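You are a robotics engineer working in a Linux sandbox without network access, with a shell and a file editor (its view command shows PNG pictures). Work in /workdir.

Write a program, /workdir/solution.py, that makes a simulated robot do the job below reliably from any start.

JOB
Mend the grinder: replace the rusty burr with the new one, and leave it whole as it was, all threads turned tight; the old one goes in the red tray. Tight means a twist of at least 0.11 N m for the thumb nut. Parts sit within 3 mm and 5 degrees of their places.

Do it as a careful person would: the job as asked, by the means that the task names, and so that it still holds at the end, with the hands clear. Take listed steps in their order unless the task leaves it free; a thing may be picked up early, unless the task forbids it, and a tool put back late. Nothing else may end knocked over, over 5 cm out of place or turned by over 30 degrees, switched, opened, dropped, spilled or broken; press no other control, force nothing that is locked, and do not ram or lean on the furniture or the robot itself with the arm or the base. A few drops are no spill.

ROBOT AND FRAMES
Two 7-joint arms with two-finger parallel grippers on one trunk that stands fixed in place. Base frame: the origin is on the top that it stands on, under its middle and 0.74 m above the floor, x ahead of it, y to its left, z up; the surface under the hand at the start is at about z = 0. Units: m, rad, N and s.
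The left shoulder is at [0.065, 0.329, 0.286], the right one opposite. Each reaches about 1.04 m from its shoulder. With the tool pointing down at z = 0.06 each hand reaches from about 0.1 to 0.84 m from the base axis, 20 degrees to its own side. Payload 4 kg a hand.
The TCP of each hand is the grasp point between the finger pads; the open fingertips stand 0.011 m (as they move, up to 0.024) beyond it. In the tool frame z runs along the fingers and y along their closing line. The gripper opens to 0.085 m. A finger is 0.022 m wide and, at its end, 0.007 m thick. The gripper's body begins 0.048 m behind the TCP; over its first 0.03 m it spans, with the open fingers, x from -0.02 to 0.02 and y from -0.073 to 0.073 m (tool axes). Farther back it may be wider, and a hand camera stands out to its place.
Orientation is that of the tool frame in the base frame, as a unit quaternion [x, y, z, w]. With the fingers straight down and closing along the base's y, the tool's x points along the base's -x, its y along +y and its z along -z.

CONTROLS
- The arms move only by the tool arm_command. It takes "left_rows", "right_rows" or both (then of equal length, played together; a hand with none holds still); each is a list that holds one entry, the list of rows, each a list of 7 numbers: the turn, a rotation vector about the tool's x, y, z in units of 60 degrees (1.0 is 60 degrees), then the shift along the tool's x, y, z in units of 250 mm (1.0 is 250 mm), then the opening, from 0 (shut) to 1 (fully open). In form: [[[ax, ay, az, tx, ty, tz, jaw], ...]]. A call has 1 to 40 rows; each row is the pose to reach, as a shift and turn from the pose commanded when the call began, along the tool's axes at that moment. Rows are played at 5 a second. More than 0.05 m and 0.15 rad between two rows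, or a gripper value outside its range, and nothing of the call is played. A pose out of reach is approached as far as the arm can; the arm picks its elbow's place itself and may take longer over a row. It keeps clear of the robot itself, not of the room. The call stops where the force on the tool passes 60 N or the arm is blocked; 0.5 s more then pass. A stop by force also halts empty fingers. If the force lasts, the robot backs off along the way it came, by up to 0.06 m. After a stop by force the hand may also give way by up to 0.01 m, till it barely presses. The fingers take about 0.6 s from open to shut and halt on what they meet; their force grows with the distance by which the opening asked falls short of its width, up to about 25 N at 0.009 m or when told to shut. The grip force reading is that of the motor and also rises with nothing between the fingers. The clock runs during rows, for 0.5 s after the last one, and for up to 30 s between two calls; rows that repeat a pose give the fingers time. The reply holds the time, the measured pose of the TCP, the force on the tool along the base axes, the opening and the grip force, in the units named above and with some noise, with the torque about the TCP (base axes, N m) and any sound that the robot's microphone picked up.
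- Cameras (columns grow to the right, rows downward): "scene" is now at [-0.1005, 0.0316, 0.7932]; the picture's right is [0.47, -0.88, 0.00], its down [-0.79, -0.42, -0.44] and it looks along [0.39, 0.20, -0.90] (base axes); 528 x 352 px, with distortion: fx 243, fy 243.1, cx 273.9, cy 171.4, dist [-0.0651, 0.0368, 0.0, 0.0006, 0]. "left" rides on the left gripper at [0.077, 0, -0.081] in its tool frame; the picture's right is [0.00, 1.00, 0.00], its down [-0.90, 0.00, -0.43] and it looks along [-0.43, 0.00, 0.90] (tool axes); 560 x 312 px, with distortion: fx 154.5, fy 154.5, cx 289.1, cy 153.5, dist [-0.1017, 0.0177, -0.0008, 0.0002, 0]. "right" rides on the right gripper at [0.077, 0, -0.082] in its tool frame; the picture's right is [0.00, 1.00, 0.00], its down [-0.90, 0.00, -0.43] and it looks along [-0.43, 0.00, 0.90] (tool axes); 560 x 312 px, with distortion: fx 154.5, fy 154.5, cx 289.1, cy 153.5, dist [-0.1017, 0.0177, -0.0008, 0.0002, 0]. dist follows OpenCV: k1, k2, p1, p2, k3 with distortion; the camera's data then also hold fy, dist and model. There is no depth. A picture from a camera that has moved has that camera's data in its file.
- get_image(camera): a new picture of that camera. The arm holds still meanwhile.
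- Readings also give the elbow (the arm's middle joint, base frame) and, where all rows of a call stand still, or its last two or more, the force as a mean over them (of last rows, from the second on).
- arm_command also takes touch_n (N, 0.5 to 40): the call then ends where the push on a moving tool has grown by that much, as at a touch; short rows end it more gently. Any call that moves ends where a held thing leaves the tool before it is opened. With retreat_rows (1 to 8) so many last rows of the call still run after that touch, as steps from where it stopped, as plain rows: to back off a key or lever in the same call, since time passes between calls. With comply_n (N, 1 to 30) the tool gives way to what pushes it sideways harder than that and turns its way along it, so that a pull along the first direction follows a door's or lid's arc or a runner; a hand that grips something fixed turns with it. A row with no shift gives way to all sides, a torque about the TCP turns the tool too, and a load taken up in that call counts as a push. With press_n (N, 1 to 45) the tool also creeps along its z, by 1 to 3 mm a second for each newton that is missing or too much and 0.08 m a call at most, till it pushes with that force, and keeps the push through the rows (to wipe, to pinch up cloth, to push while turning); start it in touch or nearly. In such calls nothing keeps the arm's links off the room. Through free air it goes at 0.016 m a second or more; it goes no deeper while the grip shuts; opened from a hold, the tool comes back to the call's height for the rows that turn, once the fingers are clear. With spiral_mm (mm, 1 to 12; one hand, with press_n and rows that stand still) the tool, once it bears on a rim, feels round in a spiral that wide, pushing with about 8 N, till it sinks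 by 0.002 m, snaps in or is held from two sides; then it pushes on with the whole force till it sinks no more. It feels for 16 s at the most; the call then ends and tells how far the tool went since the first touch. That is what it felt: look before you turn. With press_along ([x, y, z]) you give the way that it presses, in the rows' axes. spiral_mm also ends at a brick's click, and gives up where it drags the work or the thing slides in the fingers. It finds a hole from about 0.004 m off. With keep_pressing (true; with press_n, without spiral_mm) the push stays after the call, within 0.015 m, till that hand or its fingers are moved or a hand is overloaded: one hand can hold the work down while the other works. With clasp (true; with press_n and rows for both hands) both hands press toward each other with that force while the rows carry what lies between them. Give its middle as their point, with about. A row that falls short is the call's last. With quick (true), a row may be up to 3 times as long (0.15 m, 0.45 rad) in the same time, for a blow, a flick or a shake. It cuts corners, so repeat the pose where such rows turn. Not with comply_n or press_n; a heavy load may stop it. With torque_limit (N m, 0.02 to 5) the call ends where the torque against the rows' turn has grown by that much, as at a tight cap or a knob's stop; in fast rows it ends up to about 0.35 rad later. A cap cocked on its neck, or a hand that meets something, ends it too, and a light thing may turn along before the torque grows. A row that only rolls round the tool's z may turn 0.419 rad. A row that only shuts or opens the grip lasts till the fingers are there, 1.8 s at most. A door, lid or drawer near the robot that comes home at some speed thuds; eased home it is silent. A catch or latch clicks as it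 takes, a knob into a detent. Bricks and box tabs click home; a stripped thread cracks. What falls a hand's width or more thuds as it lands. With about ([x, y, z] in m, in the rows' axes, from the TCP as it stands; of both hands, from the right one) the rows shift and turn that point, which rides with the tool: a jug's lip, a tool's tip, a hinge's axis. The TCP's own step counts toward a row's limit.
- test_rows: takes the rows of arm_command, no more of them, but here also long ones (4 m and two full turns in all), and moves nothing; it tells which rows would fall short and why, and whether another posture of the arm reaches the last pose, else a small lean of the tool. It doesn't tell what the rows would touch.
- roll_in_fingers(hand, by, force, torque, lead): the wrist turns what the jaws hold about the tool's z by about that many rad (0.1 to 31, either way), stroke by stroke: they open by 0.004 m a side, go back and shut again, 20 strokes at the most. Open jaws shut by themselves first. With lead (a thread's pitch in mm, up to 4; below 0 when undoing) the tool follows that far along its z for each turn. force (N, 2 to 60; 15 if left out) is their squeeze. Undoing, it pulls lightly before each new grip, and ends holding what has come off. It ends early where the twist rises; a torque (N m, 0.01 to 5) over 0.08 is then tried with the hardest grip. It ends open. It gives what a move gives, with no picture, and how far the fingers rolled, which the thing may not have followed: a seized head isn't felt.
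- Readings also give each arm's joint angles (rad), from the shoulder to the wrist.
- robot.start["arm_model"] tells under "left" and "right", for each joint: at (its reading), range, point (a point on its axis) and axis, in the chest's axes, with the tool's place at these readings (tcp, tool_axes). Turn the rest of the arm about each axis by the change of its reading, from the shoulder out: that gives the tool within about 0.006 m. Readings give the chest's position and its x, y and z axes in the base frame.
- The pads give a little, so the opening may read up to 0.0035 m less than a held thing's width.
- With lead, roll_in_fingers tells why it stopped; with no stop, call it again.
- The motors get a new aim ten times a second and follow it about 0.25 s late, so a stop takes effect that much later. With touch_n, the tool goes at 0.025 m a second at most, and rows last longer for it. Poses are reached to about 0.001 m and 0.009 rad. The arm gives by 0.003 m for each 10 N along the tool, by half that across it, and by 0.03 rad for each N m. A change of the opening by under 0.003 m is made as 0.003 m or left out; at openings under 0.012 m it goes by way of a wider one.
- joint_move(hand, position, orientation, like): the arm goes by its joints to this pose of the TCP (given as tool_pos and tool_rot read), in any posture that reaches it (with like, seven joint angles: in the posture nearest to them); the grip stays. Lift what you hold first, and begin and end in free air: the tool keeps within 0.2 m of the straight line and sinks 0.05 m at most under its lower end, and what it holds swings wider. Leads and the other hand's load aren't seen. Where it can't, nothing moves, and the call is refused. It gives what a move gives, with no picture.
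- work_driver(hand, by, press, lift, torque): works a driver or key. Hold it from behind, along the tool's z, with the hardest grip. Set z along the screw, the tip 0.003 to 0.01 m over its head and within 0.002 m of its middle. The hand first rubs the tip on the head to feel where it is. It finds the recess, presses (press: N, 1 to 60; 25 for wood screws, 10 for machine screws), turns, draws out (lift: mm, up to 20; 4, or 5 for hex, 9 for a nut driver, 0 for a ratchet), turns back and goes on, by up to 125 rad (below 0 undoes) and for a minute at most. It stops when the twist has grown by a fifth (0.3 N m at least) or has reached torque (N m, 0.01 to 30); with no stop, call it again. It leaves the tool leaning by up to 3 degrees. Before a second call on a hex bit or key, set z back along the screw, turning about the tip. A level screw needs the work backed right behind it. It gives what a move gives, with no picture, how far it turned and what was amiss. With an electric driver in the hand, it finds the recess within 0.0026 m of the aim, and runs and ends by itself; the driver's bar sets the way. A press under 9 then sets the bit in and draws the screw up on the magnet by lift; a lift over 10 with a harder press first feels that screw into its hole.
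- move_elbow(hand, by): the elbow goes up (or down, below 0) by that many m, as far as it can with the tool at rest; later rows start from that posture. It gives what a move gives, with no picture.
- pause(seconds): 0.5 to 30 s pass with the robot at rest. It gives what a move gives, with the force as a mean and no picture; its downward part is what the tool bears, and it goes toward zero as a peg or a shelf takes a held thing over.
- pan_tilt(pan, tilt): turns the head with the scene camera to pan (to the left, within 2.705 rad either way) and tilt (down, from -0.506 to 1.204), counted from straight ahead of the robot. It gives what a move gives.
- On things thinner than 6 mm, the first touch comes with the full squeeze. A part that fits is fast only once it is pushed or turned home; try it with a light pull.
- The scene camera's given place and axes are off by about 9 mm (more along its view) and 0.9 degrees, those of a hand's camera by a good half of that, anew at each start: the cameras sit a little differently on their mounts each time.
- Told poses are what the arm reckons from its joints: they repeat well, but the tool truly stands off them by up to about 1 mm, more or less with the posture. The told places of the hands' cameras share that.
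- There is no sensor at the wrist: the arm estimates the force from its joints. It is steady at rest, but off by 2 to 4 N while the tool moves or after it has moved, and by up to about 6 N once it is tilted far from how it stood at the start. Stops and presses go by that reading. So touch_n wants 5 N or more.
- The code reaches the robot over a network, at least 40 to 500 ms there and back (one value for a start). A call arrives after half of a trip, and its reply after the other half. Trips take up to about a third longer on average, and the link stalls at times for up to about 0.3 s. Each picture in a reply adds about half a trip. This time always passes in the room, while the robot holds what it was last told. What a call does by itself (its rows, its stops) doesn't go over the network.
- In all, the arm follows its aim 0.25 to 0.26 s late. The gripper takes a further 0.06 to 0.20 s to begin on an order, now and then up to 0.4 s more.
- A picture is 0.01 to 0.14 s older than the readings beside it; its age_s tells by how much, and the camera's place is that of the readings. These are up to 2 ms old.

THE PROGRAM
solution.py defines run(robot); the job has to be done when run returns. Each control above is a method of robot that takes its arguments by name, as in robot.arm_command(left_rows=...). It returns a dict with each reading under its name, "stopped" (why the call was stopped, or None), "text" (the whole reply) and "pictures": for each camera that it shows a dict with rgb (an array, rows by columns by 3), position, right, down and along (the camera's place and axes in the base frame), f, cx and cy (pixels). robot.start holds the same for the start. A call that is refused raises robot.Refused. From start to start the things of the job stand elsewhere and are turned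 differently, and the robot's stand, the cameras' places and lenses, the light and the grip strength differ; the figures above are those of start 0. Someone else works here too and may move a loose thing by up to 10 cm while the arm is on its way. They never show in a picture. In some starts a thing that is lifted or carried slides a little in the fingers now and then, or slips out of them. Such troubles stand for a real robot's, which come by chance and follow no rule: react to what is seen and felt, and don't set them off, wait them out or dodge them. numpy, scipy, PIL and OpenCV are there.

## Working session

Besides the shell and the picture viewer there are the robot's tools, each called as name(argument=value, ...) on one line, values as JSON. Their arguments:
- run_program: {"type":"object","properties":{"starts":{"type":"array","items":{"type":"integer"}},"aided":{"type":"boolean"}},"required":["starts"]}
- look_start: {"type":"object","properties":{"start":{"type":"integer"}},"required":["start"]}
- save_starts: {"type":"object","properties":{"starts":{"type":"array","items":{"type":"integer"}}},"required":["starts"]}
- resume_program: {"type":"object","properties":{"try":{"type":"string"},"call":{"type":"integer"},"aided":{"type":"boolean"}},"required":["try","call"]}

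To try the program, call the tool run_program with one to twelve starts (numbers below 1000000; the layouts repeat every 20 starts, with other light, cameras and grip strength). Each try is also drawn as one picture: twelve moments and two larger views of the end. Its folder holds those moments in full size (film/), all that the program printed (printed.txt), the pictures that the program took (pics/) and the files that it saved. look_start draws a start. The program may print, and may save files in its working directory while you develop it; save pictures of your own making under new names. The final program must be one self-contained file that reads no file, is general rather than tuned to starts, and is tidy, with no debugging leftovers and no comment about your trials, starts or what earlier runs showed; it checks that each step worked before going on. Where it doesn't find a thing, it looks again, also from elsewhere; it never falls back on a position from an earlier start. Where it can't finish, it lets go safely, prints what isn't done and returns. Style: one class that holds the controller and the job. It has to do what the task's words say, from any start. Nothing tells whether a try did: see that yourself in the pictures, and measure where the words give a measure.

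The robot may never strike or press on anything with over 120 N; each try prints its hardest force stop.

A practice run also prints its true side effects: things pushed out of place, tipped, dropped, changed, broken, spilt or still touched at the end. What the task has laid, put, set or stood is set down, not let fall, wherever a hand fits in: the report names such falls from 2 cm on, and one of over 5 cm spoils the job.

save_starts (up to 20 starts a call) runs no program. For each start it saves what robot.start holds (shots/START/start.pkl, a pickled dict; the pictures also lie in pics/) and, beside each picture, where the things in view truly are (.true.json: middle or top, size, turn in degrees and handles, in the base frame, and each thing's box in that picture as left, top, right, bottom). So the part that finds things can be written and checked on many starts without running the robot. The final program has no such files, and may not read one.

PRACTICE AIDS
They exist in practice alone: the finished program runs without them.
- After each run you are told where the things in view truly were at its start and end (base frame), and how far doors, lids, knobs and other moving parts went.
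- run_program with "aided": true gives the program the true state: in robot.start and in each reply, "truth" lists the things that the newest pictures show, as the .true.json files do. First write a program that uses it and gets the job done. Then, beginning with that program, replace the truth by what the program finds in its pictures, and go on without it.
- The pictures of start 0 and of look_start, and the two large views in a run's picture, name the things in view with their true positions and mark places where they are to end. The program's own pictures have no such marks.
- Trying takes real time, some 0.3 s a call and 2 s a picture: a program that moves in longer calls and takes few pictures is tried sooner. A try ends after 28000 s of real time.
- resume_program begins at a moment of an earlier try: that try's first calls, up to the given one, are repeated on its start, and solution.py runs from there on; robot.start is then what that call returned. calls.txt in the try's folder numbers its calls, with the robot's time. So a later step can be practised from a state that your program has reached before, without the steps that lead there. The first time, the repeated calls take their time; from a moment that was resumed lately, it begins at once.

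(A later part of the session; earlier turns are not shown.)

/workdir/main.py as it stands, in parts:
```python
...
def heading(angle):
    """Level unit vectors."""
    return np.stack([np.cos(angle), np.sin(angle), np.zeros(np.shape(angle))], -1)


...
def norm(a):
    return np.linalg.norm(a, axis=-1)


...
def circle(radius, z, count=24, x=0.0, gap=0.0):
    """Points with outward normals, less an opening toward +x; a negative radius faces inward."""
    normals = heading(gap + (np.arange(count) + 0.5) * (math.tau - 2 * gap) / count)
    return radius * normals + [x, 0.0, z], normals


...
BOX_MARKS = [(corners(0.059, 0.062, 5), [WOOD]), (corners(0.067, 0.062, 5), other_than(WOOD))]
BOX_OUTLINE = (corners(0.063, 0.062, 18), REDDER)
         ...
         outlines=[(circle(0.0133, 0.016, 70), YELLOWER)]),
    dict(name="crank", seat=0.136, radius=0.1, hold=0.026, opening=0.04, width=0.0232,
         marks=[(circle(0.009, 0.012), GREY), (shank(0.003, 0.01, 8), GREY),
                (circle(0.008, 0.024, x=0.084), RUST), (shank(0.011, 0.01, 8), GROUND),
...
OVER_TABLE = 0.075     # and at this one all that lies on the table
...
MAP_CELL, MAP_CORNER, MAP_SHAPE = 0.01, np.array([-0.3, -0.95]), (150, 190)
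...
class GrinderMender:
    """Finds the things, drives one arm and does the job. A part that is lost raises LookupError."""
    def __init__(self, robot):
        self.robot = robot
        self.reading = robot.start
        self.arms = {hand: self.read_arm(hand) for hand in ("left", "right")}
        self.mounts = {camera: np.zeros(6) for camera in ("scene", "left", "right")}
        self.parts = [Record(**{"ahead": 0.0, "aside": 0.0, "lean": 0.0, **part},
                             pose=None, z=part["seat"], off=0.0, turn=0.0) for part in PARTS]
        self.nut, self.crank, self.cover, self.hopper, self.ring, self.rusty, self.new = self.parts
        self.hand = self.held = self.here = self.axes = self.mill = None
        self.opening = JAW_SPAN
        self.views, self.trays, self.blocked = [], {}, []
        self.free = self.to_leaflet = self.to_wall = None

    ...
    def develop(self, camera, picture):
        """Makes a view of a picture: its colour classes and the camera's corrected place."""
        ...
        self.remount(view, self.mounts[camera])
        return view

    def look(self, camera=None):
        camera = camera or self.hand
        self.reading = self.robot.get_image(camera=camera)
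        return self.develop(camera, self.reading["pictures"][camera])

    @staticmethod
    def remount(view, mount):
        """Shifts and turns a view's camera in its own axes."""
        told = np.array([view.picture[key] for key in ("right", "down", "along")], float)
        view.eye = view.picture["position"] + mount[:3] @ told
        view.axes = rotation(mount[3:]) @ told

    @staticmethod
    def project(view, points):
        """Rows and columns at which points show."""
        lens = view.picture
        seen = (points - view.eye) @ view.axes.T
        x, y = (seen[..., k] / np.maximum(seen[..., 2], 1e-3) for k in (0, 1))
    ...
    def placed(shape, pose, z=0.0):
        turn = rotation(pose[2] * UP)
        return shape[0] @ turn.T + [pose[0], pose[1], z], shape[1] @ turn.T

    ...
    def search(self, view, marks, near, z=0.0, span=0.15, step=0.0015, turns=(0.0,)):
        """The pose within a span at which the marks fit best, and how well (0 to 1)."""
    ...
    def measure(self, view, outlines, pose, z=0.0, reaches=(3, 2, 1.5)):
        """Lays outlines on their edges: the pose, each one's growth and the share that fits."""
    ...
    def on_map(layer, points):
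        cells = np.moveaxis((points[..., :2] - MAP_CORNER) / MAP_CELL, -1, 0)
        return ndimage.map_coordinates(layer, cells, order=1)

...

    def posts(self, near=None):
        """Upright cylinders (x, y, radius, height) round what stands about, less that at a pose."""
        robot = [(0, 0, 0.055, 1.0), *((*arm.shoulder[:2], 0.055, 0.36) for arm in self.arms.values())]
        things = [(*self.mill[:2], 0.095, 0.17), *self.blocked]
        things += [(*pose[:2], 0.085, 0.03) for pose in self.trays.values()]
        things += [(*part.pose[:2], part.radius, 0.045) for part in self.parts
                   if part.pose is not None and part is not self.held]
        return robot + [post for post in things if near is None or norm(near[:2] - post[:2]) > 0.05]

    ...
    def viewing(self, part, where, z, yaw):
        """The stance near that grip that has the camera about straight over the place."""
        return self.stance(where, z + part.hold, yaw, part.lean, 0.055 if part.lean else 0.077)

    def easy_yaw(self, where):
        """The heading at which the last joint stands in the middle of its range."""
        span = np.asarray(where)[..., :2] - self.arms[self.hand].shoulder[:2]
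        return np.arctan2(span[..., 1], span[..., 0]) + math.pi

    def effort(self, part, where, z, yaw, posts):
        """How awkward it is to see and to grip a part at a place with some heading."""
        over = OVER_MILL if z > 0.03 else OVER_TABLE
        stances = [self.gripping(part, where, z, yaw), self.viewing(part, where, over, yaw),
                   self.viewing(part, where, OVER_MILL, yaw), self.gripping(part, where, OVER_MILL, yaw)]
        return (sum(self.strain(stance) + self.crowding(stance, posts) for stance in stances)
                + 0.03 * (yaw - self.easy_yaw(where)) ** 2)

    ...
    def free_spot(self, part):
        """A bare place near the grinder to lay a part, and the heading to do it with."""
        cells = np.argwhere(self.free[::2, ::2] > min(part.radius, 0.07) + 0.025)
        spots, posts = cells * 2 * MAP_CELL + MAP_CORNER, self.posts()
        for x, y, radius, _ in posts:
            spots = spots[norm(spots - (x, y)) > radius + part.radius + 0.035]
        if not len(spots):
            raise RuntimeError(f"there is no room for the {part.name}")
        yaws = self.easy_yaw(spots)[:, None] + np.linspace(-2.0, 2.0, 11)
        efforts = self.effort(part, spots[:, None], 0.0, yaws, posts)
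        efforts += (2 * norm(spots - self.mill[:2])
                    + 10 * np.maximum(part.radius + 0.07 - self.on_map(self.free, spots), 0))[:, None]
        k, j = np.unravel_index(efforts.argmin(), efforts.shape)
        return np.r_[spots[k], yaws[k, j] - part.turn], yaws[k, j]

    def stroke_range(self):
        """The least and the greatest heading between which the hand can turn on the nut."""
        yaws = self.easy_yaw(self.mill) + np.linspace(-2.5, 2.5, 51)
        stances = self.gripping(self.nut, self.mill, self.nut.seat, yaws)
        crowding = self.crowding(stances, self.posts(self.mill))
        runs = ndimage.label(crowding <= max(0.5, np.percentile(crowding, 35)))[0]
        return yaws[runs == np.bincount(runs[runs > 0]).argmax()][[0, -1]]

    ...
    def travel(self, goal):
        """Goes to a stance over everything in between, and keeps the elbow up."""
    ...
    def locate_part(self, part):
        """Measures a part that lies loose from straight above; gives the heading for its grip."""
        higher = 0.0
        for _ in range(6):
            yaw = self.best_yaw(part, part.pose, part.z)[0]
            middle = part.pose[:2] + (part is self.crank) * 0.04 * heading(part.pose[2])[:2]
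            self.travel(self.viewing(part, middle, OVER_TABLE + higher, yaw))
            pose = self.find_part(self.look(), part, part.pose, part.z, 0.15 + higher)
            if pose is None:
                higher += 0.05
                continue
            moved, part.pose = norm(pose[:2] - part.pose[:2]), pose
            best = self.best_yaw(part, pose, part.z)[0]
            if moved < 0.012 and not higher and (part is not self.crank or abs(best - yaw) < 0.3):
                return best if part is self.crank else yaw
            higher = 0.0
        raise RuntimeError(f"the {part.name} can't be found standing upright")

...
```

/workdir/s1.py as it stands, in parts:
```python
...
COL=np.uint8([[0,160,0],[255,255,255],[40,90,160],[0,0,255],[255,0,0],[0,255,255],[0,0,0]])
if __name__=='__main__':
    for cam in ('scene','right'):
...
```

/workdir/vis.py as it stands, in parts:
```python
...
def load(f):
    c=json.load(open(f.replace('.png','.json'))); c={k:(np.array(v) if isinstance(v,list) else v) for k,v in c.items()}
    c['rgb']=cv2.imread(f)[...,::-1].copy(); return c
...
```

View /workdir/pics/m1.png

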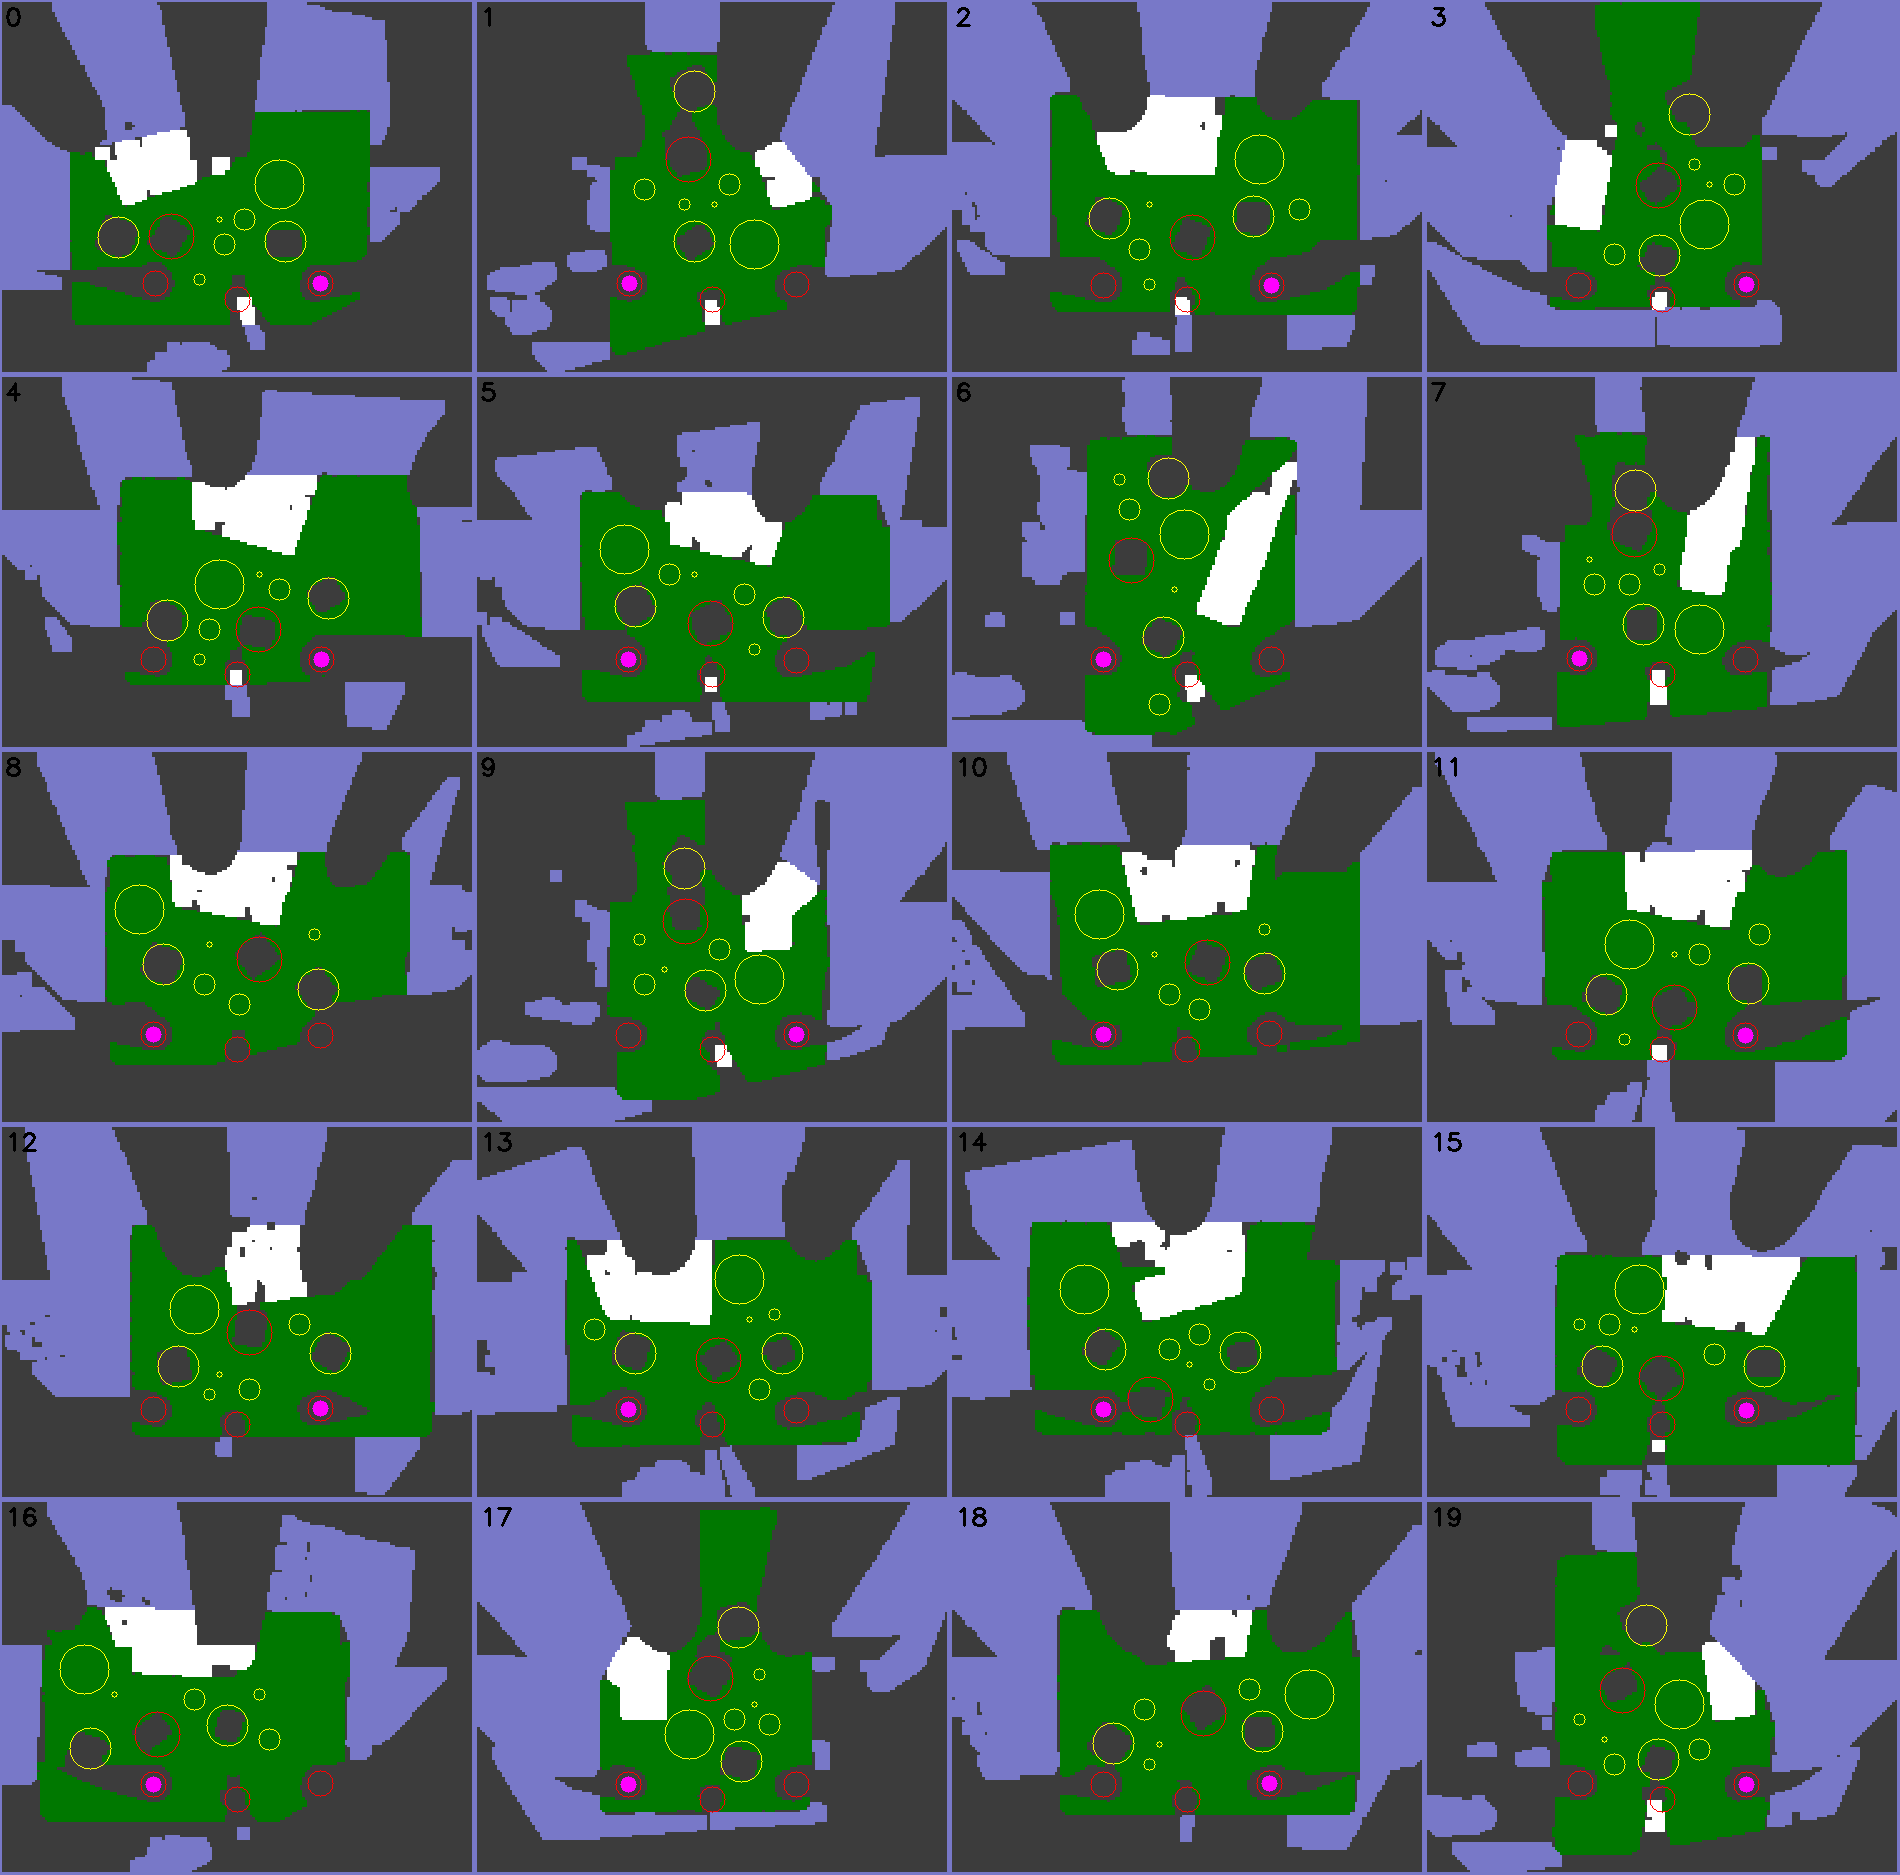

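```bash
cd /workdir && python3 - <<'EOF'
s=open('main.py').read()
s=s.replace('''seat=0.136, radius=0.1, hold=0.026, opening=0.04, width=0.0232,
''','''seat=0.136, radius=0.056, hold=0.026, opening=0.04, width=0.0232,
         middle=0.0425,
''')
s=s.replace('''Record(**{"ahead": 0.0, "aside": 0.0, "lean": 0.0, **part},''','''Record(**{"ahead": 0.0, "aside": 0.0, "lean": 0.0, "middle": 0.0, **part},''')
s=s.replace('''things += [(*part.pose[:2], part.radius, 0.045) for part in self.parts''','''things += [(*self.middle(part), part.radius, 0.045) for part in self.parts''')
s=s.replace('''    def posts(self, near=None):''','''    @staticmethod
    def middle(part):
        return part.pose[:2] + part.middle * heading(part.pose[2])[:2]

    def posts(self, near=None):''')
s=s.replace('''            middle = part.pose[:2] + (part is self.crank) * 0.04 * heading(part.pose[2])[:2]
            self.travel(self.viewing(part, middle, OVER_TABLE + higher, yaw))''','''            self.travel(self.viewing(part, self.middle(part), OVER_TABLE + higher, yaw))''')
a=s.index('        cells = np.argwhere(self.free[::2'); b=s.index('    def stroke_range')
s=s[:a]+'''        cells = np.argwhere(self.free[::2, ::2] > part.radius + 0.025)
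        spots, posts = cells * 2 * MAP_CELL + MAP_CORNER, self.posts()
        for x, y, radius, _ in posts:
            spots = spots[norm(spots - (x, y)) > radius + part.radius + 0.02]
        if not len(spots):
            raise RuntimeError(f"there is no room for the {part.name}")
        yaws = self.easy_yaw(spots)[:, None] + np.linspace(-2.0, 2.0, 11)
        feet = spots[:, None] - part.middle * heading(yaws - part.turn)[..., :2]
        ways = np.linspace(spots, self.mill[:2], 12)[:-3]
        drawbacks = (3 * norm(spots - self.mill[:2])
                     + 10 * np.maximum(part.radius + 0.06 - self.on_map(self.free, spots), 0)
                     + 10 * np.maximum(0.14 - self.on_map(self.to_leaflet, ways).min(0), 0))
        efforts = self.effort(part, feet, 0.0, yaws, posts) + drawbacks[:, None]
        best = np.unravel_index(efforts.argmin(), efforts.shape)
        return np.r_[feet[best], yaws[best] - part.turn], yaws[best]

'''+s[b:]
open('main.py','w').write(s)
EOF
python3 t2.py | grep '|' | cut -c1-200
cat > t3.py <<'EOF'
import pickle,sys,time,glob,numpy as np,cv2
from main import *
from vis import load
np.set_printoptions(precision=4,suppress=True,linewidth=200)
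m=GrinderMender(Record(start=pickle.load(open('shots/0/start.pkl','rb'))))
def show(v,outl,pose,z,tag):
    im=cv2.resize(v.rgb[...,::-1].astype(np.uint8),None,fx=4,fy=4,interpolation=cv2.INTER_CUBIC)
    for o in outl:
        for r,c in m.project(v,m.placed(o[0],pose,z)[0]).T: cv2.circle(im,(int(c*4+1.5),int(r*4+1.5)),1,(255,0,255),-1)
    P=np.concatenate([m.project(v,m.placed(o[0],pose,z)[0]).T for o in outl]); r,c=(P.max(0)+P.min(0))*2; h=int(np.ptp(P,axis=0).max()*2.6)+20
    im=cv2.resize(cv2.getRectSubPix(im,(2*h,2*h),(float(c),float(r))),(380,380)); cv2.putText(im,tag,(4,16),0,0.5,(0,255,255),1); return im
if __name__=='__main__':
  ims=[]
  def nadir(v): return np.r_[v.eye[:2],0]
  for f,part,z in [('013_start10/pics/132',m.hopper,0),('013_start10/pics/153',m.ring,0),('013_start10/pics/138',m.cover,0),('013_start10/pics/138',m.hopper,0),('015_start10/pics/154',m.crank,0),('015_start10/pics/191',m.nut,0),('015_start10/pics/154',m.new,0.004)]+[(f[5:-10],m.new,0.004) for f in sorted(glob.glob('runs/004_start2/pics/*right.png'))[1:]]+[('013_start10/pics/'+k,None,0) for k in ('136','145','157','166','168')]+[('015_start10/pics/'+k,None,0) for k in ('163','199')]:
    v=m.develop('right',load(f'runs/{f}_right.png')); t=time.time()
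    marks,outl=(part.marks,part.outlines) if part else (BOX_MARKS,[BOX_OUTLINE])
    pose,sc=m.search(v,marks,nadir(v),z,turns=np.radians(np.arange(-180,180,3)) if part is m.crank else (0,) if part else np.radians(np.arange(-45,45,3)))
    p2,g,q=m.measure(v,outl,pose,z)
    if part is m.new and norm(p2[:2]-v.eye[:2])>0.12 or part is m.new and sc<0.5: print(f,'none',round(sc,2)); continue
    print(f,part and part.name,'%.2f'%sc,p2,1000*(p2-pose)[:2],1000*g,'q %.2f'%q,'%.1fs'%(time.time()-t))
    ims.append(show(v,outl,p2,z,f[-3:]+' %.2f %.2f'%(sc,q)))
  ims+=[0*ims[0]]*(-len(ims)%5)
  cv2.imwrite('pics/m2.png',np.vstack([np.hstack(ims[i:i+5]) for i in range(0,len(ims),5)]))
EOF
python3 t3.py
```

```text
     | right | thu 0.0/0.0 sp -0.4/0.0 | cra -0.3/0.0 sp -1.1/0.0 | cov 0.0/0.0 sp 0.4/0.0 | hop 0.0/0.0 sp 0.0/0.0 | rin 0.6/0.0 sp 0.8/0.1 | red 4.0 blue 3.0 | stroke | [-2.5  2.5] | cal | [ 1.7 -0.
     | left | thu 0.0/0.0 sp 0.0/0.0 | cra 0.8/0.0 sp 0.7/0.0 | cov 0.0/0.0 sp 0.4/0.0 | hop 0.0/0.0 sp -0.4/0.2 | rin -0.6/0.0 sp -0.4/0.1 | red 0.0 blue 0.9 | stroke | [-2.5  2.5] | cal | [ 1.9 -0.3
     | right | thu 0.0/0.0 sp 1.6/0.1 | cra 0.1/0.0 sp -0.4/0.2 | cov 0.0/0.0 sp 0.0/0.0 | hop 0.0/0.0 sp 0.0/0.0 | rin 1.0/0.0 sp 1.6/0.1 | red 0.0 blue 1.3 | stroke | [-2.5  2.5] | cal | [ 2.1 -0.1 
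     | right | thu 0.0/0.0 sp 0.0/0.0 | cra -0.0/0.0 sp -0.7/0.2 | cov 0.0/0.0 sp -0.4/0.0 | hop 0.0/0.0 sp 0.4/0.0 | rin -0.8/0.0 sp -2.0/0.5 | red 0.3 blue 0.0 | stroke | [-2.5  2.5] | cal | [ 2.3  
     | right | thu 0.0/0.0 sp 1.2/0.0 | cra 0.2/0.0 sp 0.0/0.0 | cov -0.2/0.0 sp 0.0/0.0 | hop -0.4/0.0 sp 0.8/0.0 | rin 1.4/0.4 sp 1.6/0.1 | red 0.0 blue 2.2 | stroke | [-2.5  2.5] | cal | [ 1.9 -0.3
     | left | thu 0.0/0.0 sp -0.4/0.0 | cra 0.1/0.0 sp 1.5/0.3 | cov 0.0/0.0 sp -0.8/0.1 | hop 0.0/0.0 sp 0.4/0.0 | rin -1.0/0.0 sp -2.0/0.2 | red 3.2 blue 0.0 | stroke | [-2.5  2.5] | cal | [ 2.1  0.
     | left | thu 0.0/0.0 sp 0.8/0.0 | cra 0.2/0.0 sp 0.4/0.0 | cov 0.0/0.0 sp 1.2/0.0 | hop 0.0/0.0 sp 0.8/0.0 | rin 0.8/0.0 sp 0.4/0.0 | red 0.0 blue 2.0 | stroke | [-2.5  2.5] | cal | [ 2.1 -0.1 -2
     | left | thu 0.0/0.0 sp 0.4/0.0 | cra -0.1/0.0 sp -0.7/0.1 | cov 0.0/0.0 sp 1.2/0.2 | hop 0.0/0.0 sp -0.8/0.0 | rin -0.8/0.0 sp 0.0/0.0 | red 2.1 blue 1.2 | stroke | [-2.5  2.5] | cal | [ 1.9 -0.
     | left | thu 0.0/0.0 sp -0.4/0.0 | cra -1.6/0.1 sp 0.7/0.1 | cov 0.0/0.0 sp 0.0/0.3 | hop 0.0/0.0 sp -0.8/0.0 | rin -0.8/0.0 sp 0.4/0.0 | red 1.4 blue 0.0 | stroke | [-2.5  2.5] | cal | [ 2.1 -0.
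     | right | thu 0.0/0.0 sp 0.0/0.0 | cra -0.7/0.0 sp 0.0/0.0 | cov 0.0/0.0 sp -1.2/0.3 | hop 0.0/0.0 sp -0.8/0.7 | rin -0.6/0.0 sp -0.8/0.1 | red 0.6 blue 0.1 | stroke | [-2.5  2.5] | cal | [ 1.7  
     | left | thu 0.0/0.0 sp 0.0/0.0 | cra -1.0/0.0 sp -0.7/0.3 | cov 0.0/0.0 sp 0.8/0.4 | hop 0.0/0.0 sp 0.4/0.4 | rin -0.8/0.0 sp -1.6/0.1 | red 1.7 blue 0.4 | stroke | [-2.5  2.5] | cal | [ 2.1  0.
     | right | thu 0.0/0.0 sp 0.8/0.0 | cra 0.8/0.3 sp -0.4/0.0 | cov 0.0/0.0 sp 0.4/0.0 | hop 0.0/0.0 sp 0.0/0.0 | rin 1.2/0.2 sp 1.6/0.1 | red 0.0 blue 3.4 | stroke | [-2.5  1.1] | cal | [ 1.9 -0.1 
     | right | thu 0.0/0.0 sp -0.4/0.0 | cra 0.6/0.0 sp 0.0/0.2 | cov 0.0/0.0 sp -0.8/0.0 | hop -0.4/0.0 sp 0.0/0.0 | rin -0.8/0.0 sp 1.2/0.1 | red 0.0 blue 2.9 | stroke | [-2.5  2.5] | cal | [ 2.1 -0
     | left | thu 0.0/0.0 sp -1.2/0.0 | cra 0.1/0.0 sp 0.4/0.0 | cov 0.0/0.0 sp -2.0/1.0 | hop 0.0/0.0 sp 0.0/0.1 | rin -0.8/0.0 sp -1.6/0.2 | red 2.9 blue 0.0 | stroke | [-2.5  2.5] | cal | [ 2.1  0.
     | left | thu 1.0/1.0 sp -1.2/0.0 | cra -0.4/9.3 sp 0.4/0.3 | cov 1.0/4.7 sp -1.2/0.0 | hop 1.4/0.9 sp 0.4/0.0 | rin -1.8/2.4 sp -1.2/0.1 | red 2.3 blue 0.0 | stroke | [-2.5  2.5] | cal | [ 1.3 -1
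     | right | thu 0.0/0.0 sp 1.2/0.0 | cra -0.5/1.3 sp -1.5/0.2 | cov 0.0/0.0 sp -1.2/0.0 | hop 0.0/0.0 sp 0.4/0.5 | rin 1.0/0.0 sp 2.0/0.6 | red 0.0 blue 4.4 | stroke | [-2.5  2.5] | cal | [ 1.9 -0.
     | left | thu -1.0/0.4 sp 0.4/0.0 | cra -2.4/2.2 sp 0.0/0.0 | cov -1.0/3.2 sp 1.2/0.3 | hop 1.4/0.1 sp 2.0/0.3 | rin 1.8/2.2 sp -1.2/0.0 | red 1.2 blue 0.2 | stroke | [-2.5  2.5] | cal | [ 2.3  0.
     | left | thu 0.0/0.0 sp 0.4/0.0 | cra 0.1/0.0 sp -0.7/0.0 | cov 0.0/0.0 sp 0.4/0.0 | hop 0.0/0.0 sp 0.0/0.0 | rin -0.8/0.0 sp 1.2/0.1 | red 0.0 blue 0.3 | stroke | [-2.5  2.5] | cal | [ 2.3  0.3 
     | right | thu 0.0/0.0 sp -0.4/0.0 | cra -0.1/0.0 sp 0.4/0.0 | cov 0.0/0.0 sp 0.4/0.0 | hop 0.0/0.0 sp 0.8/0.1 | rin 0.8/0.0 sp -0.4/0.0 | red 0.0 blue 3.3 | stroke | [-2.5  2.5] | cal | [ 2.1  0.
     | right | thu 0.0/0.0 sp 0.0/0.0 | cra -0.4/0.0 sp -0.7/0.0 | cov 0.0/0.0 sp 0.0/0.1 | hop 0.0/0.0 sp -1.2/0.0 | rin -0.6/0.0 sp -0.4/0.2 | red 0.0 blue 0.3 | stroke | [-2.5  2.5] | cal | [ 1.9 -
013_start10/pics/132 hopper 0.91 [0.3776 0.084  0.    ] [ 0.0133 -0.9171] [0.3735] q 0.86 0.0s
013_start10/pics/153 ring burr 1.00 [ 0.2328  0.0844 -0.    ] [0.4264 0.155 ] [-0.1441  0.3401] q 0.82 0.0s
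013_start10/pics/138 cover 0.94 [ 0.2035 -0.1798 -0.    ] [-1.6932 -1.6554] [0.776] q 0.91 0.0s
013_start10/pics/138 hopper 0.90 [0.3758 0.0832 0.    ] [-0.3835  4.7975] [0.7629] q 0.91 0.0s
015_start10/pics/154 crank 0.99 [ 0.4398 -0.2444 -1.9872] [0.8255 2.0038] [-0.2817 -0.1081  0.4706] q 0.81 0.4s
015_start10/pics/191 thumb nut 0.99 [ 0.1982 -0.0836  0.    ] [ 0.9178 -0.8876] [-0.1055] q 1.00 0.0s
015_start10/pics/154 none 0.86
004_start2/pics/005 new burr 0.91 [ 0.3218 -0.2658 -0.    ] [-0.0156  0.4198] [-0.0936  0.1797] q 0.85 0.0s
004_start2/pics/007 new burr 0.95 [ 0.3226 -0.2658 -0.    ] [-0.1626 -0.6665] [ 0.0797 -0.0578] q 0.94 0.0s
004_start2/pics/009 new burr 0.90 [ 0.3229 -0.2657  0.    ] [-0.0572 -0.5536] [-0.7457  0.0729] q 0.84 0.0s
004_start2/pics/012 new burr 0.94 [ 0.3213 -0.2656  0.    ] [-0.3872  0.5758] [-0.0982  0.0329] q 0.64 0.0s
004_start2/pics/014 new burr 0.73 [ 0.3209 -0.2657  0.    ] [0.0471 0.3637] [0.2852 1.4001] q 0.95 0.0s
004_start2/pics/017 none 0.67
004_start2/pics/019 none 0.7
004_start2/pics/021 none 0.69
004_start2/pics/023 none 0.7
004_start2/pics/026 new burr 0.56 [ 0.212  0.054 -0.   ] [0.7352 0.5866] [ 0.8175 -0.5962] q 0.30 0.0s
004_start2/pics/028 none 0.68
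004_start2/pics/031 none 0.67
004_start2/pics/033 new burr 0.68 [ 0.3934 -0.0015  0.    ] [-5.0767  0.7762] [0.1143 0.4571] q 0.21 0.0s
004_start2/pics/035 none 0.67
004_start2/pics/038 none 0.67
013_start10/pics/136 None 0.88 [ 0.3418 -0.0872 -0.4113] [-0.7944  1.2764] [0.8631] q 0.76 0.1s
013_start10/pics/145 None 0.81 [ 0.3416 -0.0871 -0.4128] [-1.6032  0.6826] [0.7265] q 0.72 0.1s
013_start10/pics/157 None 0.96 [ 0.342  -0.0873 -0.4116] [-0.8082  0.3085] [0.7709] q 0.88 0.1s
013_start10/pics/166 None 0.92 [ 0.341  -0.0874 -0.4139] [-0.3736  0.082 ] [0.8117] q 0.86 0.1s
013_start10/pics/168 None 0.90 [ 0.3408 -0.0874 -0.4159] [-0.534   1.1827] [0.7673] q 0.83 0.1s
015_start10/pics/163 None 1.00 [ 0.3454 -0.0829 -0.4172] [-1.3071  0.5595] [-0.0474] q 1.00 0.1s
015_start10/pics/199 None 1.01 [ 0.3423 -0.092  -0.4162] [0.2553 0.3889] [0.0753] q 1.00 0.1s
```

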